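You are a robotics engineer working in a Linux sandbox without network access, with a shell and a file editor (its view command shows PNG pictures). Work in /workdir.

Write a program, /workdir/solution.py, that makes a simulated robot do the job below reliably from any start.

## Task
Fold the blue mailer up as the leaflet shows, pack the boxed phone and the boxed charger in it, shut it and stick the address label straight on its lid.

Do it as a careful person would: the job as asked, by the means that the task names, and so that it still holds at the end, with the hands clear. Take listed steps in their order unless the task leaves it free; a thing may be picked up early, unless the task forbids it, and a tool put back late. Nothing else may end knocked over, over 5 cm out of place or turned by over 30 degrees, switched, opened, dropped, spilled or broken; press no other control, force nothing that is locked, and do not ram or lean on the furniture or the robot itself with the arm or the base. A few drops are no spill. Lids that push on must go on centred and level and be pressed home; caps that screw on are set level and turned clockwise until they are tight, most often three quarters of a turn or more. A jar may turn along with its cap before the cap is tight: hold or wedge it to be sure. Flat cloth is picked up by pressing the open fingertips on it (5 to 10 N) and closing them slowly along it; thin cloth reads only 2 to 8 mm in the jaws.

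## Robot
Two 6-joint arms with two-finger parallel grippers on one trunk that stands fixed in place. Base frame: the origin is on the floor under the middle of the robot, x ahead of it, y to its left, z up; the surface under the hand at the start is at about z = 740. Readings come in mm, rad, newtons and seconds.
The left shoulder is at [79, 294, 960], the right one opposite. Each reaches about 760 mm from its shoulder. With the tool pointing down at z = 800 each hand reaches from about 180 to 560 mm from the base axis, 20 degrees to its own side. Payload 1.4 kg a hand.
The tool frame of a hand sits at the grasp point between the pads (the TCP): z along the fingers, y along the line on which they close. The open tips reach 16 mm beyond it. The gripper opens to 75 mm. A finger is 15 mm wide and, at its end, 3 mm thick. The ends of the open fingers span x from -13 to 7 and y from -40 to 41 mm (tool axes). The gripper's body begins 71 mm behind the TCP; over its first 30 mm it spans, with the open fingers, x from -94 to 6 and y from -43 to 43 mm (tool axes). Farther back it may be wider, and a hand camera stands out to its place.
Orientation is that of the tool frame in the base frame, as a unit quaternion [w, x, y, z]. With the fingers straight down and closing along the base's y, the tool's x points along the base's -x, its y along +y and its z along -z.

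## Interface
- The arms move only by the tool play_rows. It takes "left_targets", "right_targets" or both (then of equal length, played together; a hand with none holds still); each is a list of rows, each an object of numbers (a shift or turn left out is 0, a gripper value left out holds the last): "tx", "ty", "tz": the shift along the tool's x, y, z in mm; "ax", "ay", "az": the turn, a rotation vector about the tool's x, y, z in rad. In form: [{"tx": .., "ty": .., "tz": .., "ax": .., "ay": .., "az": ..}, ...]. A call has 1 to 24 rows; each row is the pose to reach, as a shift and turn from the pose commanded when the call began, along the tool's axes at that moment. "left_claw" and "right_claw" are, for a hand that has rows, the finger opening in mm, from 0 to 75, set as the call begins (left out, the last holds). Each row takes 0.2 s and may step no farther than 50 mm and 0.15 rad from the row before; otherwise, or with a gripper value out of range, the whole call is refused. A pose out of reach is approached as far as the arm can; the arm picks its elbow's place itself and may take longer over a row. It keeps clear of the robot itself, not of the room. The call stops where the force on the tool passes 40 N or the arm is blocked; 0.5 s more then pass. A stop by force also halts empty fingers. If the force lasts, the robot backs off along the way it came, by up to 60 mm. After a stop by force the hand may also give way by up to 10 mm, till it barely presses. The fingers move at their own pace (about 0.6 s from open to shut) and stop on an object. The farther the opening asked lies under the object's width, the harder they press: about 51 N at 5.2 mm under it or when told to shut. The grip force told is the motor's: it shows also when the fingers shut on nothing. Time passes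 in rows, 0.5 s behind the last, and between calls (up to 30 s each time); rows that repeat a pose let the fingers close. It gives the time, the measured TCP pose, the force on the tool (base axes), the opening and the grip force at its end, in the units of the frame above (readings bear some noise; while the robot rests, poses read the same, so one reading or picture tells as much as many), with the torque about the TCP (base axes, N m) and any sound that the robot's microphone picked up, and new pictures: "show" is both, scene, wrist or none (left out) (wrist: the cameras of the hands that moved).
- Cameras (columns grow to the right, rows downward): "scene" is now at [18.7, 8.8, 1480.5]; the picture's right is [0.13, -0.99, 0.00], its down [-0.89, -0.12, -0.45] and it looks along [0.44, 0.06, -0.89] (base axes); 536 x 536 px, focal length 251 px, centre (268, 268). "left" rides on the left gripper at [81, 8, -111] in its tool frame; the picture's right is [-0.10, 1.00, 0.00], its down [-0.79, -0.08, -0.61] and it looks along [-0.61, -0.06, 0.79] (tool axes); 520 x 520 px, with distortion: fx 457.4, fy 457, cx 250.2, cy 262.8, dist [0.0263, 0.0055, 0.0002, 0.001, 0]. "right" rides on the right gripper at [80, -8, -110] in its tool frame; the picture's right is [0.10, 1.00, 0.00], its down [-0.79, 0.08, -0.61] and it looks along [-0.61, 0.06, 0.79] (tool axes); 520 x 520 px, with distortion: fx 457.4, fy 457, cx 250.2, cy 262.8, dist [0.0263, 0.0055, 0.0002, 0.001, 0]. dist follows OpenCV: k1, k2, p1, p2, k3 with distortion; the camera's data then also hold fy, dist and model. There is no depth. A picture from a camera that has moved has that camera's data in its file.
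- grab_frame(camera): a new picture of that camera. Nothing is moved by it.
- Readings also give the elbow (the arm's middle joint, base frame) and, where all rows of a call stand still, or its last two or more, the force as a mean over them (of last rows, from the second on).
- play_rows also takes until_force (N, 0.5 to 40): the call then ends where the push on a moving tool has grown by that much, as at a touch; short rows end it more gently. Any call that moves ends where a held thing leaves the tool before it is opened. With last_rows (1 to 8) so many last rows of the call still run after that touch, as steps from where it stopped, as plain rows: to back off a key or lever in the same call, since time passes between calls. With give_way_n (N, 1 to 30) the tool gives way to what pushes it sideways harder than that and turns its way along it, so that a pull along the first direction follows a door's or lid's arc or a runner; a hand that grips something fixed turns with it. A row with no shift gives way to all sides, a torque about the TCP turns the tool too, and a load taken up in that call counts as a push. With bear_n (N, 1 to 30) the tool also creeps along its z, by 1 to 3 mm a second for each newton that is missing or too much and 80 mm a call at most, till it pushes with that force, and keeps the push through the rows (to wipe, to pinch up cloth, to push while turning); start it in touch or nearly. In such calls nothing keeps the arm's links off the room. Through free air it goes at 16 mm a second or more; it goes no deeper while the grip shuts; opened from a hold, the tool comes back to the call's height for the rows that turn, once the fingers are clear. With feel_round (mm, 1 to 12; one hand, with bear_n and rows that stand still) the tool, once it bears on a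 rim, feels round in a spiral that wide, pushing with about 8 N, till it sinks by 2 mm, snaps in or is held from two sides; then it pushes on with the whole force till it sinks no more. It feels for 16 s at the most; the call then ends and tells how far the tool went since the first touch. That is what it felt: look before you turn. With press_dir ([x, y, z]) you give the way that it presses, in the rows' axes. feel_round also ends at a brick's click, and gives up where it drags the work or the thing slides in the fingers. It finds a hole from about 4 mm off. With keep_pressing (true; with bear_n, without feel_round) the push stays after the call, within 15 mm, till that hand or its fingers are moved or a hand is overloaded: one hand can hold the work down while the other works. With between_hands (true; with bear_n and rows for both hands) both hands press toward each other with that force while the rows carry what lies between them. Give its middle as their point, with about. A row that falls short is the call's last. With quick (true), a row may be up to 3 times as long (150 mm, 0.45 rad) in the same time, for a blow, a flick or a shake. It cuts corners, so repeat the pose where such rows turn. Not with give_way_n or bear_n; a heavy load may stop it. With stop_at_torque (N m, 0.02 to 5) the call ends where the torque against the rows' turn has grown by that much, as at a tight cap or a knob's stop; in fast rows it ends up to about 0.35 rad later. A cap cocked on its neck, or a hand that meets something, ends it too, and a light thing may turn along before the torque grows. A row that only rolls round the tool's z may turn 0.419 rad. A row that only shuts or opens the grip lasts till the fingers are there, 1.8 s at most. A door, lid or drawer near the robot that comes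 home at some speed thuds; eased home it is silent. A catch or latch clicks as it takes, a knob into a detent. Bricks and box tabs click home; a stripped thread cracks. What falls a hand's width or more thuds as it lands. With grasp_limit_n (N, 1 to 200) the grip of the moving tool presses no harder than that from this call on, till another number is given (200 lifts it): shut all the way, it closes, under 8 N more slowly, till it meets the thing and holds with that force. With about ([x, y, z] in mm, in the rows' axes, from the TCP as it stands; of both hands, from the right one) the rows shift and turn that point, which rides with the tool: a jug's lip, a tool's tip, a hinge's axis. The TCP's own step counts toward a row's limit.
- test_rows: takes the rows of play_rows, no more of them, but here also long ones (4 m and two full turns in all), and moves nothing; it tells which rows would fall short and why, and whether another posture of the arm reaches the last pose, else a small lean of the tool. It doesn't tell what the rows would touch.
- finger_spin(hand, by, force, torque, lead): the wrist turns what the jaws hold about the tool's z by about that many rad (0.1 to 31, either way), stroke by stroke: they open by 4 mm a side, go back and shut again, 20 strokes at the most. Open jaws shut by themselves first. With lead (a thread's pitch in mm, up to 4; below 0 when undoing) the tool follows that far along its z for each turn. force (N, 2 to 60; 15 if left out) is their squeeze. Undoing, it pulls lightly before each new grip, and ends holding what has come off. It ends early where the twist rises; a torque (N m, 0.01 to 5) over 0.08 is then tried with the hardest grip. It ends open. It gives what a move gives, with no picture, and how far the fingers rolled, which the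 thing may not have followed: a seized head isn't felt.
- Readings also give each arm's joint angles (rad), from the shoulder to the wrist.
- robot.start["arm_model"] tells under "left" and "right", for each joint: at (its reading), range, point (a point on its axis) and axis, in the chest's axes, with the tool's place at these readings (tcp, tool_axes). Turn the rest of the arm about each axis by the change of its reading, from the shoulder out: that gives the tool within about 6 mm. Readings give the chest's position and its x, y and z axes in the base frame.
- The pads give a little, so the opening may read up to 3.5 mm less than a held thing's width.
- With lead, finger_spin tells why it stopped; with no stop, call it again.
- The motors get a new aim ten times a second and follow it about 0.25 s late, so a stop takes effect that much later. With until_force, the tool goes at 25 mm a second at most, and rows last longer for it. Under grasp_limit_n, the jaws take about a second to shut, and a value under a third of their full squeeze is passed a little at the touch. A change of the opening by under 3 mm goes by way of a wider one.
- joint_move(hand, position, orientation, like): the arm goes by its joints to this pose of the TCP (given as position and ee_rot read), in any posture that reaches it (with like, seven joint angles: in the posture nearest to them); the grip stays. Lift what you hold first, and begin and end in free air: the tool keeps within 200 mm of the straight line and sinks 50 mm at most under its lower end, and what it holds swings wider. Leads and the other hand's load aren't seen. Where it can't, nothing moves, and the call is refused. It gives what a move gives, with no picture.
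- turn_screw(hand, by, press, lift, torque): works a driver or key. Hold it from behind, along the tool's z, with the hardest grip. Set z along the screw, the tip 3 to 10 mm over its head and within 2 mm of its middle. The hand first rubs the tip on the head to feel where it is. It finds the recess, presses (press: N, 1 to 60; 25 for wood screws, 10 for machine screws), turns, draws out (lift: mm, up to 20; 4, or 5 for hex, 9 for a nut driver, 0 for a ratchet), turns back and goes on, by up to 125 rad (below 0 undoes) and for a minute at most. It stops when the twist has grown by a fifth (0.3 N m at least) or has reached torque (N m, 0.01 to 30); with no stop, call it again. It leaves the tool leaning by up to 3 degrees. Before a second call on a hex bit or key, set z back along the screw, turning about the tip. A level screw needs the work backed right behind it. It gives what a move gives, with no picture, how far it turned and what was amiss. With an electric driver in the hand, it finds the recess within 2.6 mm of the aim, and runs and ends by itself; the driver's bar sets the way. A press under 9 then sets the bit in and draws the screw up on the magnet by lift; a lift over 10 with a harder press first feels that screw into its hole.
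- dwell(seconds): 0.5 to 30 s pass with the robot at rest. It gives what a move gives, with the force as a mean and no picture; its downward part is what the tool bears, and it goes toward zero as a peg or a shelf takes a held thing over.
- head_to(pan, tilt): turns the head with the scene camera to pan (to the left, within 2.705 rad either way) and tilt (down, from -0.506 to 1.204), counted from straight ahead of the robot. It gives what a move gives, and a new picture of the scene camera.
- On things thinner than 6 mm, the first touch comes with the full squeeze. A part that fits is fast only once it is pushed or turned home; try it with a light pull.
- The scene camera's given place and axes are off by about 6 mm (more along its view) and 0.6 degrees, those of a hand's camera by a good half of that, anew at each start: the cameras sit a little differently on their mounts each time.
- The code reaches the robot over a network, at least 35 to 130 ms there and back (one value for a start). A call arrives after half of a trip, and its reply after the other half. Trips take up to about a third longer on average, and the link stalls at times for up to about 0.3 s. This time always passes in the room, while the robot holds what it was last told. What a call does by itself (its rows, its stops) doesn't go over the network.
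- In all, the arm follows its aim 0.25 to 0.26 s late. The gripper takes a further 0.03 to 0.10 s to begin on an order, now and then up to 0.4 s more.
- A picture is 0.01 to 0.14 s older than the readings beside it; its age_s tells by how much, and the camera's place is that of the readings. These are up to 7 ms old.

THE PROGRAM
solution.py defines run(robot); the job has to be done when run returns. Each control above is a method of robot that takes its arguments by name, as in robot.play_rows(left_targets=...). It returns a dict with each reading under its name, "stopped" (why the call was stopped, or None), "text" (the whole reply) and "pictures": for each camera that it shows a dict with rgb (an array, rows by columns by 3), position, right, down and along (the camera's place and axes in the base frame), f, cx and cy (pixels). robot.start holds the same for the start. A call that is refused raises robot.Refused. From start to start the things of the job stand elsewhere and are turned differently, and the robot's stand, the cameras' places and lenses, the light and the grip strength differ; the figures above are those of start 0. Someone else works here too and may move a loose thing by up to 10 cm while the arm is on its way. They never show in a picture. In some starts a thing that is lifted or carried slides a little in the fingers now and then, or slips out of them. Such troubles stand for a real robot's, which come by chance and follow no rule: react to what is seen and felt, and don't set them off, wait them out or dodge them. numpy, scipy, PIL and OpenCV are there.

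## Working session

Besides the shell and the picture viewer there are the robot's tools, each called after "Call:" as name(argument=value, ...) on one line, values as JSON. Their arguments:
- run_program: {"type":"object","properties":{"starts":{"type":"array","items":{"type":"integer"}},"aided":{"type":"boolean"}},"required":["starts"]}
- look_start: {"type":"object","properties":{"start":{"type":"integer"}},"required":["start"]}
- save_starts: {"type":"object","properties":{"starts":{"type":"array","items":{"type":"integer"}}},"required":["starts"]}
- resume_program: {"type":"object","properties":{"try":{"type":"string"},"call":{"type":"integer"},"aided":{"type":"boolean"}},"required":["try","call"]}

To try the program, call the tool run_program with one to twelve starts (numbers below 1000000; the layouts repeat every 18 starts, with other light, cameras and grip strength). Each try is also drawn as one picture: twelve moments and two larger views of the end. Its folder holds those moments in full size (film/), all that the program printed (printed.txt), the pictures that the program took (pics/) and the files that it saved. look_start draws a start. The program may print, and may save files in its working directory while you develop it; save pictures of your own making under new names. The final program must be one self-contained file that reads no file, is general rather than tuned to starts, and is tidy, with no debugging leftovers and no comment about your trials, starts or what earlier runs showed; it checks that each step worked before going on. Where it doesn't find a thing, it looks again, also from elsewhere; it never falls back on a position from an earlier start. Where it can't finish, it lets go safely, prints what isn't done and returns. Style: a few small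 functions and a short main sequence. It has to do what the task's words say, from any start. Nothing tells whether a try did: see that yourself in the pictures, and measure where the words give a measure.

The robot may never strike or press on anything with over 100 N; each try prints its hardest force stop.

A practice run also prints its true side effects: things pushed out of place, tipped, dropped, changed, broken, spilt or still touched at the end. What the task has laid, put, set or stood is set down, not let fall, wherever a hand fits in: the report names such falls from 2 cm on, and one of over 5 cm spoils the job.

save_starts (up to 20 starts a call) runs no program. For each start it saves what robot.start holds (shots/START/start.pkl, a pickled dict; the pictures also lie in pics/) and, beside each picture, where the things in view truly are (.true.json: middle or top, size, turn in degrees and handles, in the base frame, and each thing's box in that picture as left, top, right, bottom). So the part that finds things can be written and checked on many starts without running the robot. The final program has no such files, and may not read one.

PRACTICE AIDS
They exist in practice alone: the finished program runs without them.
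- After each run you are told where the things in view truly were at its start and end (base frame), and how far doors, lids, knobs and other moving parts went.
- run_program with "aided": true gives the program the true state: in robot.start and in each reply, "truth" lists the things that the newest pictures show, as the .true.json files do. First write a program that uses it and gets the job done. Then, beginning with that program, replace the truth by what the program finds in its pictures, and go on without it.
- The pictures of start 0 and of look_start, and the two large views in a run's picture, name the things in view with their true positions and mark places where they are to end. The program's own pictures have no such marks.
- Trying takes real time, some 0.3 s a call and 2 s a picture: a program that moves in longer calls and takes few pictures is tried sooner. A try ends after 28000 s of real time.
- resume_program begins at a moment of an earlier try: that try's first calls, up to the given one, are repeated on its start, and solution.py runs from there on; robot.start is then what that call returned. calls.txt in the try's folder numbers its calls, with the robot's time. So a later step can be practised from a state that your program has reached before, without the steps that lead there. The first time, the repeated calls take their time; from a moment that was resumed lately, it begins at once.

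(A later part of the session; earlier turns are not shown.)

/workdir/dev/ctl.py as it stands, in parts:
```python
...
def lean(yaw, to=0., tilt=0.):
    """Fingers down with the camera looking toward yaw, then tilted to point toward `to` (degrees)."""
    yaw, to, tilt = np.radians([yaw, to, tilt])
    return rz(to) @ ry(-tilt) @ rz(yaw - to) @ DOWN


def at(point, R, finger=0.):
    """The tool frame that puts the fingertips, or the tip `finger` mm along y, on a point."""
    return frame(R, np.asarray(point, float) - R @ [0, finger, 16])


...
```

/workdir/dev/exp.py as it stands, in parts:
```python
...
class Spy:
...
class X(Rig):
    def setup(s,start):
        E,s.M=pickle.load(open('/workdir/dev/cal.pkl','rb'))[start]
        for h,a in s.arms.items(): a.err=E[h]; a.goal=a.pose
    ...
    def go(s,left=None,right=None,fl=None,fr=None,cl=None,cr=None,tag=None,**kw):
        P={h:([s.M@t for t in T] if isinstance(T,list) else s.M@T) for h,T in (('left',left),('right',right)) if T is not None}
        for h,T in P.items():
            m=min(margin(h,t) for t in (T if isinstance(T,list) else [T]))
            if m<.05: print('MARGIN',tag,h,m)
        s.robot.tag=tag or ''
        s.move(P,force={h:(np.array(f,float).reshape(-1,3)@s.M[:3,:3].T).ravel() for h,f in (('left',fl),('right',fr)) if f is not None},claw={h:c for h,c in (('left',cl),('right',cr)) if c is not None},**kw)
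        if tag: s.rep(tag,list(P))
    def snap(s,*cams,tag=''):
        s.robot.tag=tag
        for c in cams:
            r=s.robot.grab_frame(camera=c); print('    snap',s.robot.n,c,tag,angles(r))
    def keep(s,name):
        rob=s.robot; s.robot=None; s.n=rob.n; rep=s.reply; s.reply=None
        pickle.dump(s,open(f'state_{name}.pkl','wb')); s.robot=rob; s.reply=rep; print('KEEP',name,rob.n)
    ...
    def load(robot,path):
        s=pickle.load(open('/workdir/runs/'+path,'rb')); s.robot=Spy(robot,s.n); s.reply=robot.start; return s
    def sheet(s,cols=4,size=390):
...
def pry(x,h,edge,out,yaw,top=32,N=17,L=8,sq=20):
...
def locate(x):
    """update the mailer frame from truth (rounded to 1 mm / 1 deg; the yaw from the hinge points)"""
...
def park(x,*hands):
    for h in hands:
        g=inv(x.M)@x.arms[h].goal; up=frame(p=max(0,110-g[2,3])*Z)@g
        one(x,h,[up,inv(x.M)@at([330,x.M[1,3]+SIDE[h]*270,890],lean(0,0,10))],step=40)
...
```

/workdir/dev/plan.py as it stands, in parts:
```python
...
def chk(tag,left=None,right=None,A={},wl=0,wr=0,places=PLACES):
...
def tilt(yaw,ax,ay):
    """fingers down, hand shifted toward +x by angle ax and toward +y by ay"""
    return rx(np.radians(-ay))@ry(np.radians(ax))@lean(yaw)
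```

```bash
cd /workdir/dev; cat exp.py box.py geo.py plan.py
```

```text
import pickle, cv2, os
from ctl import *
from box import *
import geo
np.set_printoptions(precision=1,suppress=True,linewidth=220)
AB={'front wall':'F','back wall':'B','lid':'Lid','tuck flap':'Tk','left front ear':'lfe','right front ear':'rfe','left back ear':'lbe','right back ear':'rbe','left outer wall':'lo','left wall top':'lt','left inner wall':'li','right outer wall':'ro','right wall top':'rt','right inner wall':'ri','left lid wing':'lw','right lid wing':'rw'}
KEY={'front wall':'front','back wall':'back','lid':'lid','tuck flap':'tuck',**{f'{h} {a}':(b,s) for h,s in SIDE.items() for a,b in (('front ear','front ear'),('back ear','back ear'),('outer wall','outer'),('wall top','top'),('inner wall','inner'),('lid wing','wing'))}}
class Spy:
    def __init__(s,robot,n=0): s.r=robot; s.n=n; s.start=robot.start; s.Refused=robot.Refused; s.pics=[]; s.last=robot.start; s.tag=''; s.rec=[]
    def __getattr__(s,name):
        def f(**kw):
            r=getattr(s.r,name)(**kw); s.n+=1
            extra=[l for l in r['text'].split('\n') if not l.startswith(('left_','right_','chest','head','clock','taken','stops so')) and 'joints allow' not in l]
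            if extra: print('   !',s.n,extra)
            for c,p in (r.get('pictures') or {}).items():
                s.pics.append((s.n,c,s.tag,p))
            s.last=r
            return r
        return f
def truth(r): return {t['name']:t for t in r.get('truth',[])}
def angles(r):
    T=truth(r); o=' '.join(f"{a}={T['blue mailer '+n]['now']:.0f}" for n,a in AB.items() if 'blue mailer '+n in T and abs(T['blue mailer '+n]['now'])>.5)
    if 'blue mailer' in T: m=T['blue mailer']; o=f"M{[int(v) for v in m['centre']]} {m['yaw']+90:.0f} t{m['tilt']:.0f} "+o
    return o
class X(Rig):
    def setup(s,start):
        E,s.M=pickle.load(open('/workdir/dev/cal.pkl','rb'))[start]
        for h,a in s.arms.items(): a.err=E[h]; a.goal=a.pose
    def rep(s,tag,hands=('left','right')):
        o=f'{s.robot.n:3d} {tag:10s}'
        for h in hands:
            a=s.arms[h]; p=apply(inv(s.M)@a.pose,[0,0,16]); g=apply(inv(s.M)@a.goal,[0,0,16])
            o+=f' {h[0]} {p} e{p-g} f{s.M[:3,:3].T@a.push()} w{a.width:.0f} r{np.linalg.norm(s.reply[h+"_contact_force"]):.0f}'
        print(o,'|',angles(s.robot.last),s.check())
    def check(s):
        A=s.known(); L,R=[s.arms[h] for h in SIDE]; d=geo.dist(geo.parts('left',L.pose,L.width),geo.parts('right',R.pose,R.width))[0]
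        o=[f'{d[1]}~{d[2]}:{d[0]:.0f}'] if d[0]<20 else []
        return ' '.join(o+[t for h in SIDE for t in geo.touching(h,s.arms[h].pose,s.arms[h].width,s.M,A)])
    def known(s):
        s.A=getattr(s,'A',{})
        for n,t in truth(s.robot.last).items():
            if 'now' in t and n[12:] in KEY: s.A[KEY[n[12:]]]=t['now']
        return s.A
    def go(s,left=None,right=None,fl=None,fr=None,cl=None,cr=None,tag=None,**kw):
        P={h:([s.M@t for t in T] if isinstance(T,list) else s.M@T) for h,T in (('left',left),('right',right)) if T is not None}
        for h,T in P.items():
            m=min(margin(h,t) for t in (T if isinstance(T,list) else [T]))
            if m<.05: print('MARGIN',tag,h,m)
        s.robot.tag=tag or ''
        s.move(P,force={h:(np.array(f,float).reshape(-1,3)@s.M[:3,:3].T).ravel() for h,f in (('left',fl),('right',fr)) if f is not None},claw={h:c for h,c in (('left',cl),('right',cr)) if c is not None},**kw)
        if tag: s.rep(tag,list(P))
    def snap(s,*cams,tag=''):
        s.robot.tag=tag
        for c in cams:
            r=s.robot.grab_frame(camera=c); print('    snap',s.robot.n,c,tag,angles(r))
    def keep(s,name):
        rob=s.robot; s.robot=None; s.n=rob.n; rep=s.reply; s.reply=None
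        pickle.dump(s,open(f'state_{name}.pkl','wb')); s.robot=rob; s.reply=rep; print('KEEP',name,rob.n)
    @staticmethod
    def load(robot,path):
        s=pickle.load(open('/workdir/runs/'+path,'rb')); s.robot=Spy(robot,s.n); s.reply=robot.start; return s
    def sheet(s,cols=4,size=390):
        ims=[]
        for n,c,tag,p in s.robot.pics:
            im=p['rgb'][:,:,::-1]
            if c=='scene':
                from vis0 import project,cam_frame
                u=project(p,cam_frame(p),s.M[:3,3]+[20,0,30]).astype(int); im=im[max(0,u[1]-90):u[1]+90,max(0,u[0]-90):u[0]+90]
            else: im=im[::-1,::-1]
            im=cv2.resize((255*(im/255.)**.7).astype(np.uint8),(size,size),interpolation=cv2.INTER_CUBIC if c=='scene' else cv2.INTER_AREA)
            cv2.putText(im,f'{n} {c} {tag}',(4,18),0,.6,(0,255,255),2); ims.append(im)
        while len(ims)%cols: ims.append(ims[0]*0)
        for k in range(0,len(ims),cols*3):
            part=ims[k:k+cols*3]
            cv2.imwrite(f'/workdir/v/s{k//(cols*3)}.png',np.vstack([np.hstack(part[i:i+cols]) for i in range(0,len(part),cols)]))

import sys
sys.stdout=open('log.txt','w',buffering=1)
def tip(x,h): return apply(inv(x.M)@x.arms[h].pose,[0,0,16])
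def frc(x,h): return x.M[:3,:3].T@x.arms[h].push()
def one(x,h,T,f=None,c=None,**kw): x.go(**{h:T,'f'+h[0]:f,'c'+h[0]:c},**kw)
def catch(x,h,edge,inward,R,N=4):
    """tip on the table, against the edge; returns the tip's place"""
    edge,inward=np.array(edge,float),np.array(inward,float); Z=np.array([0,0,1.])
    one(x,h,at(edge-10*inward+10*Z,R),step=15,settle=1)
    one(x,h,at(edge-9*inward+1*Z,R),[0,0,-1.5],step=3,tag='down')
    z0=tip(x,h)[2]
    one(x,h,at(edge-2*inward+z0*Z,R),2*inward-1*Z,step=3,tag='in')
    one(x,h,at(edge-2*inward+z0*Z,R),N*inward-2.*Z,step=3,tag='in')
    return tip(x,h)
def arc(hinge,out,a,r,off=0.):
    """point at angle a (deg) round a hinge, r along the panel, off on its outer side"""
    a=np.radians(a); out=np.array(out,float); Z=np.array([0,0,1.])
    return np.array(hinge,float)+r*(np.cos(a)*out+np.sin(a)*Z)+off*(np.sin(a)*out-np.cos(a)*Z)

def wr(*pairs):
    """wrench about the tip centre from (offset, force) pairs"""
    return np.r_[sum(np.array(f,float) for o,f in pairs),sum(np.cross(o,f) for o,f in pairs)]
Z=np.array([0,0,1.])
def unit(a): return np.array([np.cos(np.radians(a)),np.sin(np.radians(a)),0])
def turn(axis,a): return Rot.from_rotvec(np.array(axis,float)*np.radians(a)).as_matrix()
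def side(R,d):
    """+1 if the +y finger lies toward d"""
    return np.sign(R[:,1]@d)
def pin(x,h,p,R,f=(0,0,-17),c=0,finger=0,high=60):
    p=np.array(p,float)
    one(x,h,at(p+high*Z,R,finger),c=c)
    one(x,h,at(p+8*Z,R,finger),step=15,settle=1)
    one(x,h,at(p-2*Z,R,finger),step=4)
    one(x,h,at(p,R,finger),f,tag='pin')
def unpin(x,h,*path,**kw):
    g=inv(x.M)@x.arms[h].goal
    one(x,h,g); one(x,h,[frame(p=12*Z)@g,*path],**kw)
def pry(x,h,edge,out,yaw,top=32,N=17,L=8,sq=20):
    out=np.array(out,float); axis=np.cross(out,Z); p=np.array(edge,float)-70.5*out+3*Z
    R=lambda a:turn(axis,a)@lean(yaw); sg=side(R(0),-out)
    def F(a,l):
        j=R(a)[:,1]*sg*34
        return wr((j,[0,0,-N-l]),(-j,turn(axis,a)@[0,0,l]))
    pin(x,h,p,R(-3.5),F(0,-6),75,sg*37.5)
    one(x,h,at(p,R(-3.5),sg*34),F(0,-6),0,grasp_limit_n=sq,hold=6,tag='close')
    w=x.arms[h].width; p[:2]=apply(inv(x.M)@x.arms[h].pose,[0,sg*w/2,16])[:2]
    one(x,h,[at(p,R(a),sg*w/2) for a in (3,12)],F(12,L),step=6,tag='crack')
    w=x.arms[h].width; p[:2]=apply(inv(x.M)@x.arms[h].pose,[0,sg*w/2,16])[:2]
    one(x,h,at(p,R(top),sg*w/2),F(top,L*.8),step=6,tag='pried')
    one(x,h,at(p,R(top),sg*w/2),None,75)
    one(x,h,[at(p+12*Z+6*out,R(top),sg*37),at(p+70*Z,R(10),sg*37)],tag='off',grasp_limit_n=200)
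def tilt(yaw,ax,ay): return rx(np.radians(-ay))@ry(np.radians(ax))@lean(yaw)
def locate(x):
    """update the mailer frame from truth (rounded to 1 mm / 1 deg; the yaw from the hinge points)"""
    r=x.robot.grab_frame(camera='scene'); T=truth(r); x.known(); m=T['blue mailer']
    P,Q=[(0,0)],[m['centre'][:2]]
    for n,p in (('front wall',(-51.6,0)),('back wall',(51.6,0)),('left outer wall',(0,93.2)),('right outer wall',(0,-93.2))):
        if 'blue mailer '+n in T: P.append(p); Q.append(T['blue mailer '+n]['pivot'][:2])
    P,Q=np.array(P,float),np.array(Q,float); a=np.radians(m['yaw']+90)
    H=(P-P.mean(0)).T@(Q-Q.mean(0))
    if len(P)>3: a=np.arctan2(H[0,1]-H[1,0],H[0,0]+H[1,1])
    x.M=frame(rz(a),[*(Q.mean(0)-rz(a)[:2,:2]@P.mean(0)),740]); print('    located',x.robot.n,x.M[:2,3],round(np.degrees(a),1),angles(r))
def park(x,*hands):
    for h in hands:
        g=inv(x.M)@x.arms[h].goal; up=frame(p=max(0,110-g[2,3])*Z)@g
        one(x,h,[up,inv(x.M)@at([330,x.M[1,3]+SIDE[h]*270,890],lean(0,0,10))],step=40)
def drag(x,h,to,yaw=0):
    R=lean(90*-SIDE[h]); pin(x,h,[-10,0,3],R,(0,0,-16),75); M=frame(rz(np.radians(yaw)),[*to,740]); D=inv(x.M)@M
    f=D[:3,3]/(np.linalg.norm(D[:3,3])+3)*5.5
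    one(x,h,D@at([-10,0,3],R),f+[0,0,-16],step=8,tag='drag'); unpin(x,h)
from kin import *

UP = np.array([0, 0, 1.])
# panel: parent, a point on its crease, the way it runs from there, its outline on the flat blank
PANELS = {'base': (None, (0, 0), (1, 0), [(-51.6, -93.2), (51.6, -93.2), (51.6, 93.2), (-51.6, 93.2)]),
          'front': ('base', (-51.6, 0), (-1, 0), [(-51.6, -90), (-51.6, 90), (-114.6, 90), (-114.6, -90)]),
          'back': ('base', (51.6, 0), (1, 0), [(51.6, -90), (114.2, -90), (114.2, 90), (51.6, 90)]),
          'lid': ('back', (114.2, 0), (1, 0), [(114.2, -82.5), (215, -82.5), (215, 82.5), (114.2, 82.5)]),
          'tuck': ('lid', (215, 0), (1, 0), [(215, -77.3), (251, -77.3), (261, -74.3), (268, -67.3), (271, -57),
                                             (271, 57), (268, 67.3), (261, 74.3), (251, 77.3), (215, 77.3)])}
for s in (1, -1):
    for name, parent, y, outline in (
            ('front ear', 'front', 90, [(-112.8, 90), (-55, 90), (-54.5, 132), (-58, 137), (-98, 137), (-111.5, 112)]),
            ('back ear', 'back', 90, [(55, 90), (112.8, 90), (111.5, 112), (98, 137), (58, 137), (54.5, 132)]),
            ('wing', 'lid', 82.5, [(116, 82.5), (207.2, 82.5), (188.3, 136), (158, 136), (139.5, 124), (127.3, 110.5), (120.3, 97)]),
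            ('outer', 'base', 93.2, [(-51.6, 93.2), (51.6, 93.2), (53, 156.3), (-53, 156.3)]),
            ('top', ('outer', s), 156.3, [(-48.4, 156.3), (48.4, 156.3), (48.2, 163), (-48.2, 163)]),
            ('inner', ('top', s), 163, [(-48.2, 163), (48.2, 163), (46, 223.3), (-46, 223.3)])):
        PANELS[name, s] = (parent, (0, y * s), (0, s), [(a, b * s) for a, b in outline][::s])


def folded(angles):
    """The frame that carries each panel's points from the flat blank to where they are at these angles (degrees)."""
    frames = {None: np.eye(4)}
    for name, (parent, point, out, _) in PANELS.items():
        R = Rot.from_rotvec(np.cross([*out, 0], UP) * np.radians(angles.get(name, 0))).as_matrix()
        pivot = np.array([*point, 1.5])
        frames[name] = frames[parent] @ frame(R, pivot - R @ pivot)
    return frames
import sys; sys.path.insert(0,'/workdir/dev')
from ctl import *
from scipy.spatial import cKDTree, ConvexHull
def skin(V,step=5.):
    V=np.array(V,float); out=[]
    for s in ConvexHull(V).simplices:
        a,b,c=V[s]; n=int(max(np.linalg.norm(a-b),np.linalg.norm(a-c),np.linalg.norm(b-c))/step)+1
        out+=[a+(b-a)*i/n+(c-a)*j/n for i in range(n+1) for j in range(n+1-i)]
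    out=np.array(out); _,i=np.unique(np.round(out/step*1.5),axis=0,return_index=True); return np.r_[out[i],V]
def box(x,y,z): return [(a,b,c) for a in x for b in y for c in z]
def cyl(c0,c1,r):
    c0,c1=np.array(c0,float),np.array(c1,float); d=(c1-c0)/np.linalg.norm(c1-c0); u=np.cross(d,[.3,.5,.8]); u/=np.linalg.norm(u); v=np.cross(d,u)
    return [c+r*(np.cos(a)*u+np.sin(a)*v) for c in (c0,c1) for a in np.arange(12)*np.pi/6]
FING=np.r_[skin(box((-6,6),(0,3),(16,))+box((-40,6),(0,10),(-25,))),skin(box((-40,6),(0,10),(-25,))+box((-70,6),(0,24),(-62,))),skin(box((-90,6),(0,24),(-71,-62)))]
RACK=skin(box((-70,-20),(-57,57),(-73,-88)))
BODY=skin(box((-94,6),(-43,43),(-71,-101))); MOT=skin(cyl([-44,0,-100],[-44,0,-195],30))
CAM={h:skin(box((72,105),(8*s-14,8*s+14),(-138,-105))) for h,s in SIDE.items()}; STALK=skin(box((-20,80),(-4,4),(-128,-120)))
def parts(h,T,w):
    q=ik(h,T); P,A,_=chain(h,q)
    d={'fing':apply(T,np.r_[FING+[0,w/2,0],(FING+[0,w/2,0])*[1,-1,1]]),'body':apply(T,np.r_[BODY,RACK] if w<45 else BODY),'mot':apply(T,MOT),'cam':apply(T,CAM[h]),'stalk':apply(T,STALK)}
    d['w5']=skin(cyl(P[4]-A[4]*10,P[4]+A[4]*70,30),8); d['w4']=skin(cyl(P[3]-A[3]*35,P[3]+A[3]*35,30),8)
    d['fore']=skin(cyl(P[3],P[3]+(P[2]-P[3])*.6,30),10)
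    return d
def dist(A,B):
    out=[]
    for a in A:
        t=cKDTree(A[a])
        for b in B: out.append((t.query(B[b],distance_upper_bound=150)[0].min(),a,b))
    return sorted(out)

from box import *
def boxdist(P,angles):
    """distance of points (mailer frame) to each panel"""
    F=folded(angles); out={}
    for n,(_,_,_,poly) in PANELS.items():
        Q=apply(inv(F[n]),P); A=np.array(poly,float); E=np.roll(A,-1,0)-A; N=np.c_[E[:,1],-E[:,0]]/np.linalg.norm(E,axis=1)[:,None]
        N*=np.sign(((A-A.mean(0))*N).sum(1))[:,None]
        d=np.maximum(((Q[:,None,:2]-A)*N).sum(2).max(1),0); out[n]=np.hypot(d,np.maximum(np.abs(Q[:,2]-1.5)-1.5,0))
    return out
def touching(h,T,w,M,angles,lim=4):
    o=[]
    for part,P in parts(h,T,w).items():
        if part in('fore','w4','w5'): continue
        Q=apply(inv(M),P); far=np.linalg.norm(apply(inv(T),P)[:,2:]-16,axis=1)>14
        for n,d in boxdist(Q[far],angles).items():
            if d.min()<lim: o.append(f"{h[0]}.{part}~{n if isinstance(n,str) else n[0]+'+-'[n[1]<0]}:{d.min():.0f}")
        if Q[far,2].min()<lim: o.append(f'{h[0]}.{part}~table:{Q[far,2].min():.0f}')
    return o
import sys; sys.path.insert(0,'/workdir/dev')
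from ctl import *; from box import *; import geo
np.set_printoptions(precision=1,suppress=True,linewidth=220)
PLACES=[(376,36),(360,-15),(420,10),(400,130),(400,240)]
def plate(P): return np.hypot(np.maximum(P[:,0]-150,0),np.maximum(np.abs(P[:,2]-883)-10,0)).min()
def chk(tag,left=None,right=None,A={},wl=0,wr=0,places=PLACES):
    H={h:(T,w) for h,T,w in (('left',left,wl),('right',right,wr)) if T is not None}; o=f'{tag:9s}'
    for h,(T,w) in H.items():
        Ms=[frame(rz(np.radians([*p,0][2])),[*p[:2],740]) for p in places]
        o+=f' {h[0]}m '+' '.join(f'{margin(h,M@T):.2f}' for M in Ms)
        PP=[(M,np.vstack(list(geo.parts(h,M@T,w).values()))) for M in Ms if ik(h,M@T) is not None]
        if PP:
            pl=min(plate(P) for M,P in PP); wall=max((P[:,0]-M[0,3]+np.abs(P[:,1]-M[1,3])).max() for M,P in PP)
            o+=(f' plate{pl:.0f}' if pl<70 else '')+(f' wall{wall:.0f}' if wall>480 else '')
    for p in places:
        M=frame(rz(np.radians([*p,0][2])),[*p[:2],740])
        if all(ik(h,M@T) is not None for h,(T,w) in H.items()):
            if len(H)==2:
                d=geo.dist(*[geo.parts(h,M@T,w) for h,(T,w) in H.items()]); o+=' | '+' '.join(f'{b}~{c}:{a:.0f}' for a,b,c in d[:2] if a<80)
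            o+=' | '+' '.join(t for h,(T,w) in H.items() for t in geo.touching(h,M@T,w,M,A,6)); break
    print(o)
Z=np.array([0,0,1.])
def unit(a): return np.array([np.cos(np.radians(a)),np.sin(np.radians(a)),0])
def inpoly(P,poly):
    A=np.array(poly,float); E=np.roll(A,-1,0)-A; N=np.c_[E[:,1],-E[:,0]]/np.linalg.norm(E,axis=1)[:,None]
    N*=np.sign(((A-A.mean(0))*N).sum(1))[:,None]
    return ((P[:,None,:2]-A)*N).sum(2).max(1)<0
FINE=np.r_[geo.skin(geo.box((-6,6),(-3,3),(16,))+geo.box((-40,6),(-10,10),(-25,)),1.5),geo.FING,geo.FING*[1,-1,1],geo.BODY,geo.RACK,geo.CAM['left']]
def tilt(yaw,ax,ay):
    """fingers down, hand shifted toward +x by angle ax and toward +y by ay"""
    return rx(np.radians(-ay))@ry(np.radians(ax))@lean(yaw)
```

View /workdir/v/s0.png

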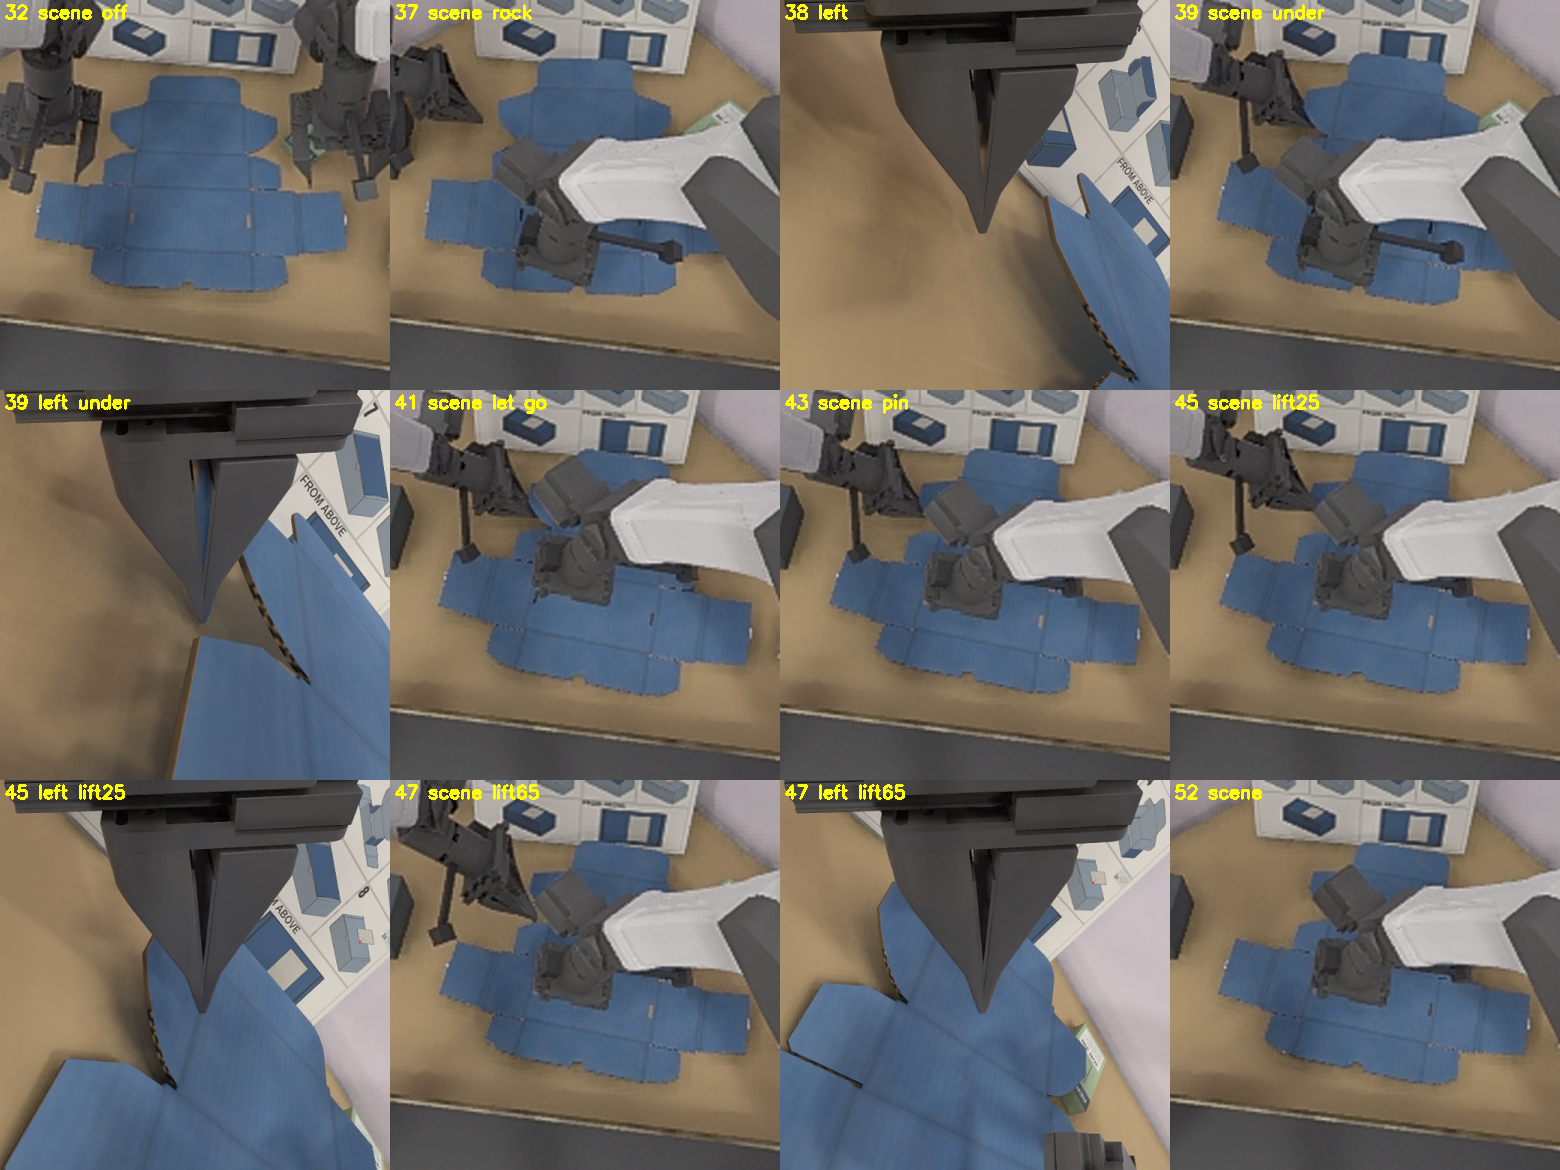

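View /workdir/start0/pics/000_scene.png

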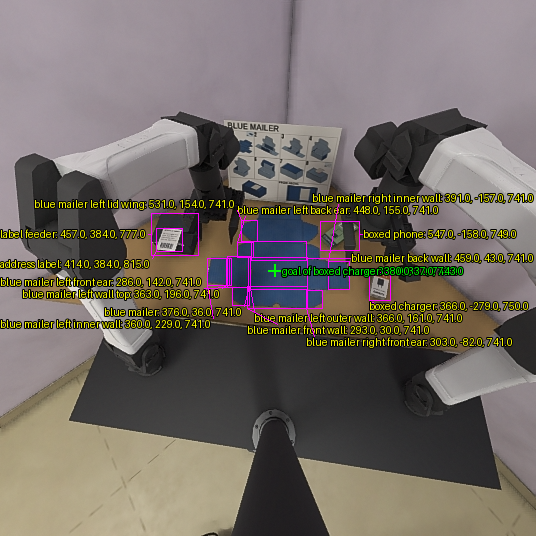

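```bash
cd /workdir; cat runs/023_start0/log.txt | cut -c1-330; ls v runs/023_start0 runs/023_start0/film; cat dev/last.sh
```

```text
  6 pin        l [-83.6  43.5   1.2] e[-2.1 -1.5  0.5] f[ -0.5   0.1 -17.2] w75 r15 | M[376, 36, 741] 4 t0  
  7 close      l [-84.7  44.1   0.9] e[-6.6 -0.9  0. ] f[ -0.1   0.3 -18.4] w62 r19 | M[374, 36, 742] 5 t0  
  8 crack      l [-83.9  43.9   9. ] e[ 0.1 -0.1 -0.4] f[ -3.4  -0.8 -16.8] w59 r19 | M[374, 36, 741] 5 t0 F=15 
  9 pried      l [-76.4  44.5  17.4] e[ 3.7  0.6 -1.2] f[ -0.3  -1.1 -16.2] w59 r20 | M[374, 36, 741] 5 t0 F=35 
 11 off        l [-92.6  43.7  79.3] e[-1.  -0.1 -0.1] f[0.3 0.2 0.7] w75 r6 | M[374, 36, 742] 5 t0 F=12 
 16 pin        l [ 22.  193.4   0.9] e[-3.   3.5  0.2] f[  0.1  -0.3 -13.1] w75 r12 | M[374, 36, 742] 5 t0  
 17 close      l [ 21.8 193.1   1.1] e[-3.2  6.6  0.2] f[  0.1  -0.6 -13.9] w68 r13 | M[374, 38, 742] 4 t0 lt=1 
 18 crack      l [ 22.4 193.3   9.8] e[ 0.9  0.9 -0.3] f[  0.3   2.2 -13.5] w63 r14 | M[374, 38, 742] 4 t0 lt=5 li=11 
 19 pried      l [ 21.9 185.3  21.4] e[-0.4 -1.4 -1.8] f[  0.8   0.2 -12.5] w57 r16 | M[374, 37, 742] 5 t0 lt=2 li=41 
 21 off        l [ 21.8 201.1  77.9] e[-0.4  2.  -1.5] f[-0.  -0.4  1.6] w75 r4 | M[374, 37, 742] 5 t0 lt=-1 li=16 
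 26 pin        r [  25.6 -191.6    1.9] e[ 0.6 -1.7  1.2] f[  0.    0.1 -13.7] w74 r13 | M[374, 37, 742] 5 t0 lt=-1 li=16 
 27 close      r [  25.4 -192.8    1.6] e[ 0.4 -6.3  0.7] f[ -0.    0.9 -14.4] w64 r13 | M[374, 36, 742] 5 t0 lt=-1 li=16 
 28 crack      r [  25.7 -193.9    9.9] e[ 0.4 -1.8  0.3] f[  0.3  -2.2 -13.8] w58 r15 | M[374, 36, 742] 5 t0 lt=-1 li=16 rt=1 ri=14 
 29 pried      r [  25.1 -184.    21.3] e[-0.5  3.9 -0.3] f[  0.8  -0.9 -13.2] w57 r18 | M[374, 36, 742] 5 t0 lt=-1 li=16 rt=1 ri=41 
 31 off        r [  26.3 -202.5   79.3] e[ 0.7 -0.4 -0.1] f[-0.   0.2 -0.9] w75 r8 | M[374, 36, 742] 5 t0 lt=-1 li=16 rt=-1 ri=17 
    located 32 [374.3  36. ] 5.0 M[374, 36, 742] 5 t0 lt=-1 li=16 rt=-1 ri=17
KEEP pried 32
 37 rock       r [-103.5   -0.     5.1] e[ 0.5 -0.   2.1] f[-0.1  0.2 -8.4] w0 r7 | M[374, 36, 749] 5 t8 F=8 lt=-1 li=16 
    snap 38 left  M[374, 36, 749] 5 t8 F=8 lt=-1 li=16
 39 under      l [165.1  72.4   6.8] e[ 0.1  2.4 -1.2] f[ 0.3 -1.2 -0.7] w0 r7 | M[374, 20, 751] -4 t10 F=10 lt=-1 lw=2 
 41 let go     r [-0.5 -3.  43.1] e[-0.5 -3.  -1.9] f[-0.1  0.2 -0.1] w0 r3 | M[374, 17, 749] -5 t7 F=10 lt=-1 lw=2 
 43 pin        r [-6.  -5.6  3.5] e[-6.  -5.6  0.5] f[  0.1   0.6 -18.3] w0 r18 | M[375, 17, 741] -5 t0 F=10 B=10 Lid=2 lt=-1 lw=9 l.fing~lid:0 l.fing~wing+:0
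 44 lift12     l [160.4  68.6  23.3] e[-4.5 -1.4  1.8] f[-0.6 -0.7  2.1] w0 r12 | M[375, 17, 741] -5 t0 F=10 B=10 Lid=3 lt=-1 lw=24 l.fing~wing+:0
 45 lift25     l [146.8  67.   49.5] e[-10.7  -3.    3. ] f[-0.  -1.   1.5] w0 r6 | M[375, 17, 741] -5 t0 F=10 B=8 Lid=3 lt=-1 lw=13 
 46 lift45     l [118.5  64.5  79.6] e[-17.2  -5.5  -0.4] f[-0.5  0.1  0.7] w0 r8 | M[375, 17, 741] -5 t0 F=10 B=8 Lid=3 lt=-1 li=16 lw=13 
 47 lift65     l [78.4 64.9 97.9] e[-22.9  -5.1  -0.7] f[-0.5  0.9 -0. ] w0 r3 | M[375, 17, 741] -5 t0 F=10 B=8 lt=-1 li=16 lw=13 
 48 back       l [162.3 169.3  26.1] e[-1.4 -0.7 -1.3] f[-0.6  0.9  0.7] w0 r3 | M[375, 17, 741] -5 t0 F=10 B=8 lt=-1 li=16 lw=13 
    located 52 [376.  19.] -5.5 M[376, 19, 746] -6 t4 F=10 B=2 Lid=1 lt=-1 rt=-1
KEEP cracked 52
runs/023_start0:
calls.txt
film
film.png
log.txt
pics
printed.txt
solution.py
state_cracked.pkl
state_pried.pkl

runs/023_start0/film:
00_0s.png
01_13s.png
02_27s.png
03_34s.png
04_46s.png
05_60s.png
06_70s.png
07_77s.png
08_88s.png
09_92s.png
10_104s.png
11_108s.png

v:
a.png
b.png
mosaic.png
s0.png
s1.png
#!/bin/bash
d=$(ls -d /workdir/runs/*/ | sort | tail -1); echo $d; cut -c1-${1:-220} $d/log.txt; tail -4 $d/printed.txt | cut -c1-200
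```

```bash
cd /workdir; cat > solution.py <<'E'
import sys; sys.path.insert(0,'/workdir/dev')
from exp import *
def run(robot):
    x=X(Spy(robot)); x.setup('start0')
    x.go(left=at([50,150,100],lean(-80)),right=at([-50,-220,120],lean(0)),cl=75,cr=0)
    pry(x,'left',[113,106,0],[1,0,0],-90,top=38,N=15,L=8,sq=30)
    x.snap('left'); locate(x); x.keep('back')
    park(x,'left')
    pry(x,'right',[113,-106,0],[1,0,0],90,top=45,N=15,L=8,sq=30)
    x.snap('right'); locate(x)
    x.sheet()
E
```

```text
(no output)
```

Call:
run_program(starts=[0], aided=true)

```text
start 0: the program ran to its end; ended at 49 s after 26 calls; force stops 0; side effects: none; picture: runs/024_start0/film.png
truly, at the start (base frame, mm): blue mailer middle [376.0, 36.0, 741.0], turned -86.0 degrees; boxed phone middle [547.0, -158.0, 749.0], turned 46.0 degrees; blue mailer inside top [380.0, 37.0, 743.0], turned -86.0 degrees; boxed charger middle [366.0, -279.0, 750.0], turned 77.0 degrees; address label middle [414.0, 384.0, 815.0], turned -90.0 degrees; blue mailer left wall top middle [363.0, 196.0, 741.0], turned to -0.0 degrees (shut 90.0, open 0.0); blue mailer left outer wall middle [366.0, 161.0, 741.0], turned to -0.0 degrees (shut 90.0, open 0.0); blue mailer left inner wall middle [360.0, 229.0, 741.0], turned to -0.0 degrees (shut 90.0, open 0.0); blue mailer left front ear middle [286.0, 142.0, 741.0], turned to -0.0 degrees (shut 90.0, open 0.0); blue mailer left back ear middle [448.0, 155.0, 741.0], turned to 0.0 degrees (shut 90.0, open 0.0); blue mailer front wall middle [293.0, 30.0, 741.0], turned to 0.0 degrees (shut 90.0, open 0.0); blue mailer right front ear middle [303.0, -82.0, 741.0], turned to -0.0 degrees (shut 90.0, open 0.0); blue mailer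 back wall middle [459.0, 43.0, 741.0], turned to -0.0 degrees (shut 90.0, open 0.0); blue mailer left lid wing middle [531.0, 154.0, 741.0], turned to 0.0 degrees (shut 90.0, open 0.0); label feeder middle [457.0, 384.0, 777.0], turned -90.0 degrees; blue mailer right inner wall middle [391.0, -157.0, 741.0], turned to -0.0 degrees (shut 90.0, open 0.0)
truly, at the end (base frame, mm): blue mailer middle [373.0, 35.0, 742.0], turned -85.0 degrees; boxed phone middle [547.0, -158.0, 749.0], turned 46.0 degrees; blue mailer inside top [377.0, 35.0, 743.0], turned -85.0 degrees; boxed charger middle [366.0, -279.0, 750.0], turned 77.0 degrees; address label middle [414.0, 384.0, 815.0], turned -90.0 degrees; blue mailer right back ear middle [463.0, -70.0, 751.0], turned to 0.6 degrees (shut 90.0, open 0.0); blue mailer right lid wing middle [541.0, -55.0, 778.0], turned to -0.6 degrees (shut 90.0, open 0.0); blue mailer right outer wall middle [385.0, -90.0, 742.0], turned to 0.0 degrees (shut 90.0, open 0.0); blue mailer back wall middle [454.0, 43.0, 752.0], turned to 19.1 degrees (shut 90.0, open 0.0); blue mailer right wall top middle [388.0, -124.0, 742.0], turned to 0.2 degrees (shut 90.0, open 0.0); blue mailer lid middle [531.0, 50.0, 778.0], turned to -0.4 degrees (shut 90.0, open 0.0); blue mailer right inner wall middle [392.0, -158.0, 742.0], turned to 0.0 degrees (shut 90.0, open 0.0); blue mailer tuck flap middle [604.0, 57.0, 803.0], turned to 0.0 degrees (shut 90.0, open 0.0); blue mailer left inner wall middle [355.0, 228.0, 742.0], turned to 0.1 degrees (shut 90.0, open 0.0); blue mailer right front ear middle [303.0, -85.0, 742.0], turned to 0.3 degrees (shut 90.0, open 0.0); label feeder middle [457.0, 384.0, 777.0], turned -90.0 degrees
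truly, parts that move: blue mailer left wall top turns from 90 (shut) to 0 (open) degrees: -0 at the start, -0 to 0.3 on the way, 0.2 at the end; blue mailer left outer wall turns from 90 (shut) to 0 (open) degrees: -0 at the start, -0 to 0.2 on the way, 0 at the end; blue mailer left inner wall turns from 90 (shut) to 0 (open) degrees: -0 at the start, -0 to 0.1 on the way, 0.1 at the end; blue mailer left front ear turns from 90 (shut) to 0 (open) degrees: -0 at the start, -0 to 0.6 on the way, 0.6 at the end; blue mailer left back ear turns from 90 (shut) to 0 (open) degrees: 0 at the start, -0.9 to 0 on the way, -0.2 at the end; blue mailer front wall turns from 90 (shut) to 0 (open) degrees: 0 at the start, 0 to 0.1 on the way, 0.1 at the end; blue mailer right front ear turns from 90 (shut) to 0 (open) degrees: -0 at the start, -0 to 0.3 on the way, 0.3 at the end; blue mailer back wall turns from 90 (shut) to 0 (open) degrees: -0 at the start, -0 to 57.7 on the way, 19.1 at the end
```

```bash
cd /workdir; dev/last.sh
```

```text
/workdir/runs/024_start0/
  6 pin        l [ 76.5 105.3   0.4] e[-3.5 -0.7 -0.3] f[  0.3  -0.  -13.2] w75 r12 | M[376, 36, 741] 4 t0  
  7 close      l [ 81.5 104.1  -0.1] e[ 5.1 -1.9 -1. ] f[ -0.5  -0.2 -12.4] w56 r14 | M[374, 35, 742] 5 t0 B=1 
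  8 crack      l [ 80.1 104.    7.6] e[-0.8 -0.  -1.1] f[  1.7   0.2 -10.4] w56 r14 | M[374, 35, 741] 5 t0 B=14 lbe=-1 
  9 pried      l [ 69.6 105.   17.2] e[-5.2  1.2 -3. ] f[ -2.7  -0.  -10.7] w56 r15 | M[373, 35, 742] 5 t0 B=40 lbe=-1 
 11 off        l [ 89.5 105.1  78.7] e[ 0.3  1.3 -0.7] f[ 0.  -0.2 -0.5] w74 r8 | M[374, 35, 752] 5 t11 B=11 Lid=-1 
    snap 12 left  M[374, 35, 752] 5 t11 B=11 Lid=-1
    located 13 [374.1  35. ] 4.6 M[374, 35, 752] 5 t11 B=11 Lid=-1 lfe=1
KEEP back 13
 19 pin        r [  78.8 -104.9    1.8] e[-1.1  1.1  1.1] f[  0.5  -0.1 -14.8] w74 r13 | M[374, 35, 748] 5 t7 B=11 Lid=-1 r.fing~back:4 r.fing~lid:1 r.fing~wing-:0
 20 close      r [  82.7 -103.7    1.3] e[6.3 2.3 0.4] f[ -0.2  -0.  -13.7] w55 r15 | M[373, 35, 742] 5 t0 B=11 rw=-1 r.fing~back:0 r.fing~lid:3 r.fing~back ear-:1 r.fing~wing-:0
 21 crack      r [  80.9 -103.9    9.1] e[-1.2 -0.4  0.4] f[  1.9  -0.1 -11.6] w55 r14 | M[373, 35, 742] 5 t0 B=25 rw=-1 r.fing~back:1 r.fing~lid:3 r.fing~back ear-:2 r.fing~wing-:1
 22 pried      r [  66.9 -106.7   19.1] e[-6.6 -3.1 -3.3] f[ -3.   -0.2 -13.5] w55 r19 | M[373, 35, 741] 5 t0 B=58 rbe=1 rw=-1 r.fing~base:4 r.fing~back:2 r.fing~back ear-:2
 24 off        r [  91.1 -104.4   78.8] e[ 0.6 -0.8 -0.6] f[ 0.2  0.1 -0.8] w75 r11 | M[373, 35, 742] 5 t0 B=19 rbe=1 rw=-1 
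    snap 25 right  M[373, 35, 742] 5 t0 B=19 rbe=1 rw=-1
    located 26 [373.2  35.1] 5.0 M[373, 35, 742] 5 t0 B=19 rbe=1 rw=-1
```

```bash
cd /workdir
cat dev/lay.py; cd dev; python - <<'E'
from lay import *
import json
for s in range(18):
    T={}
    for c in ('left','right','scene'):
        import glob
        for f in glob.glob(f'/workdir/shots/{s}/pics/*{c}*.true.json'):
            d=json.load(open(f)); d=d['things'] if isinstance(d,dict) and 'things' in d else d
            for t in d: T[t['name']]=t
    m=T['blue mailer']; a=np.radians(m['yaw']+90); c=np.array(m['centre'][:2]); R=np.array([[np.cos(a),np.sin(a)],[-np.sin(a),np.cos(a)]])
    o=f"{s:2d} M {c[0]:.0f},{c[1]:.0f} yaw {(m['yaw']+90+180)%360-180:4.0f} "
    for n in ('boxed phone','boxed charger','label feeder','address label'):
        if n in T:
            t=T[n]; p=np.array(t['centre'][:2]); q=R@(p-c); o+=f"| {n.split()[1][:4]} {p[0]:.0f},{p[1]:.0f} rel {q[0]:.0f},{q[1]:.0f} y{t['yaw']:.0f} "
        else: o+='| - '
    print(o)
E
```

```text
import sys,json,glob,pickle; sys.path.insert(0,'/workdir/dev')
from tmpl import *
def layout(s):
    T={}
    for f in glob.glob(f'/workdir/shots/{s}/pics/*.true.json'):
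        for t in json.load(open(f))['things']: T[t['name']]=t
    return T
def rect(t):
    a=np.radians(t['yaw']); c=np.array(t['centre'][:2]); R=rz(a)[:2,:2]
    return np.array([c+R@[i*t['size'][0]/2,j*t['size'][1]/2] for i,j in ((1,1),(1,-1),(-1,-1),(-1,1))])
if __name__=='__main__':
    ims=[]
    for s in range(18):
        st=pickle.load(open(f'/workdir/shots/{s}/start.pkl','rb')); p=st['pictures']['scene']; T=layout(s)
        sc=.3; im=rectify(p,cam_frame(p),xr=(50,900),yr=(-700,800),z=740,s=sc)[:,:,::-1].copy()
        px=lambda P:np.round(np.c_[(800-P[:,1])*sc,(900-P[:,0])*sc]).astype(np.int32)
        for n in ('boxed phone','boxed charger','label feeder','address label','mailer leaflet'):
            if n in T: cv2.polylines(im,[px(rect(T[n]))],True,(0,0,255))
        m=T['blue mailer']; M=frame(rz(np.radians(m['yaw']+90)),m['centre']); H=np.array([[*q,0] for q in HALF if q]); H=np.r_[H,H[::-1]*[1,-1,1]]
        cv2.polylines(im,[px(apply(M,H))],True,(0,255,255))
        for y in (300,-300,0): cv2.circle(im,tuple(px(np.array([[60,y]]))[0].tolist()),3,(0,255,0),-1)
        cv2.putText(im,f"{s}: {m['centre'][:2]} {m['yaw']+90:.0f}",(4,14),0,.5,(0,255,255),1); ims.append(im)
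    cv2.imwrite('/workdir/v/a.png',np.vstack([np.hstack(ims[i:i+3]) for i in range(0,18,3)]))
 0 M 376,36 yaw    4 | phon 547,-158 rel 157,-205 y46 | char 366,-279 rel -32,-314 y77 | feed 457,384 rel 105,342 y-90 | labe 414,384 rel 62,345 y-90 
 1 M 463,248 yaw   -8 | phon 478,-124 rel 67,-366 y-39 | char 563,17 rel 131,-215 y147 | - | labe 390,582 rel -119,321 y-79 
 2 M 428,134 yaw   17 | phon 393,-251 rel -146,-358 y-35 | char 574,-226 rel 34,-387 y-20 | - | labe 444,425 rel 100,274 y-80 
 3 M 367,50 yaw   -6 | phon 354,-320 rel 26,-369 y104 | char 474,-181 rel 131,-219 y-45 | - | labe 468,358 rel 68,317 y-101 
 4 M 440,-14 yaw  -15 | phon 364,-302 rel 1,-298 y64 | char 546,-330 rel 184,-278 y-28 | - | labe 462,419 rel -91,424 y-104 
 5 M 419,102 yaw  -31 | phon 368,-188 rel 106,-275 y177 | char 546,-204 rel 266,-197 y47 | - | labe 375,544 rel -265,356 y-94 
 6 M 364,65 yaw   33 | phon 240,-214 rel -256,-166 y-38 | char 351,-260 rel -188,-265 y174 | - | labe 397,407 rel 214,269 y-68 
 7 M 420,10 yaw   11 | phon 402,-365 rel -89,-365 y33 | char 501,-314 rel 18,-334 y-18 | - | labe 353,388 rel 6,384 y-109 
 8 M 440,92 yaw   20 | phon 627,-104 rel 109,-248 y-108 | char 430,-237 rel -122,-306 y1 | - | labe 416,495 rel 115,387 y-69 
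 9 M 317,37 yaw  -30 | phon 257,-281 rel 107,-305 y-20 | char 465,-353 rel 323,-264 y142 | - | labe 405,331 rel -71,299 y-70 
10 M 416,26 yaw   18 | phon 413,-379 rel -128,-384 y-5 | char 514,-248 rel 9,-291 y-82 | - | labe 425,374 rel 116,328 y-102 
11 M 371,120 yaw  -27 | phon 282,-300 rel 111,-415 y60 | char 437,-247 rel 225,-297 y45 | - | labe 394,444 rel -127,299 y-105 
12 M 390,119 yaw   28 | phon 291,-231 rel -252,-263 y127 | char 499,-257 rel -80,-383 y-146 | - | labe 327,424 rel 88,299 y-105 
13 M 410,77 yaw  -10 | phon 329,-210 rel -30,-297 y108 | char 478,-219 rel 118,-280 y-45 | - | labe 366,457 rel -109,367 y-85 
14 M 403,11 yaw  -21 | phon 408,-277 rel 108,-267 y-83 | char 563,-248 rel 242,-184 y-2 | - | labe 356,364 rel -170,313 y-72 
15 M 295,89 yaw   37 | phon 254,-272 rel -250,-264 y104 | char 449,-210 rel -57,-331 y-104 | - | labe 293,396 rel 183,246 y-57 
16 M 413,56 yaw   36 | phon 326,-315 rel -288,-249 y-23 | char 474,-217 rel -111,-257 y163 | - | labe 451,334 rel 194,203 y-66 
17 M 362,111 yaw  -16 | phon 363,-242 rel 98,-339 y-59 | char 548,-146 rel 250,-196 y154 | - | labe 393,434 rel -59,319 y-82 
```

```bash
cd /workdir/dev; cat > t.py <<'E'
from plan import *
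import plan
def arc(hinge,out,a,r,off=0.):
    a=np.radians(a); out=np.array(out,float)
    return np.array(hinge,float)+r*(np.cos(a)*out+np.sin(a)*Z)+off*(np.sin(a)*out-np.cos(a)*Z)
PL=[(376,-36),(360,14),(420,14),(400,-90),(400,-170),(330,-90)]
for B,ax,ay,r in ((22,-10,55,105),(45,-8,55,105),(70,0,52,100),(95,5,45,100),(115,8,35,95),(130,8,28,95),(150,5,20,95),(172,0,15,95)):
    for H in (at([-10,15,3],tilt(90,-45,-10)),) if B<140 else (None,):
        chk(f'B{B}',at(arc([51.6,62,1.5],[1,0,0],B,r,4),tilt(0,ax,ay)),H,{'back':B,'front':12},places=PL)
E
python t.py
```

```text
B22       lm 0.70 0.66 0.65 0.72 0.44 0.78 rm 0.86 0.90 0.97 0.70 0.44 0.55 plate0 |  | l.fing~lid:0 l.fing~wing+:0 r.fing~base:6
B45       lm 0.69 0.64 0.63 0.74 0.58 0.77 rm 0.86 0.90 0.97 0.70 0.44 0.55 plate0 | cam~body:78 | l.fing~lid:0 l.fing~wing+:0 r.fing~base:6
B70       lm 0.68 0.65 0.64 0.71 0.53 0.74 rm 0.86 0.90 0.97 0.70 0.44 0.55 plate0 |  | l.fing~lid:0 l.fing~wing+:0 l.body~wing+:5 r.fing~base:6
B95       lm 0.77 0.75 0.60 0.79 0.54 0.81 rm 0.86 0.90 0.97 0.70 0.44 0.55 plate0 | fing~body:74 | l.fing~lid:0 l.fing~wing+:0 r.fing~base:6
B115      lm 0.77 0.77 0.57 0.69 0.46 0.94 rm 0.86 0.90 0.97 0.70 0.44 0.55 plate0 | fing~body:45 fing~fing:54 | l.fing~lid:3 r.fing~base:6
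B130      lm 0.78 0.80 0.62 0.68 0.48 0.91 rm 0.86 0.90 0.97 0.70 0.44 0.55 plate0 | fing~body:26 fing~fing:30 | r.fing~base:6 r.body~lid:0 r.body~tuck:4 r.body~wing+:0
B150      lm 0.87 0.92 0.76 0.76 0.59 0.95 plate59 | 
B172      lm 1.04 1.03 0.97 0.92 0.73 1.08 plate33 | 
```

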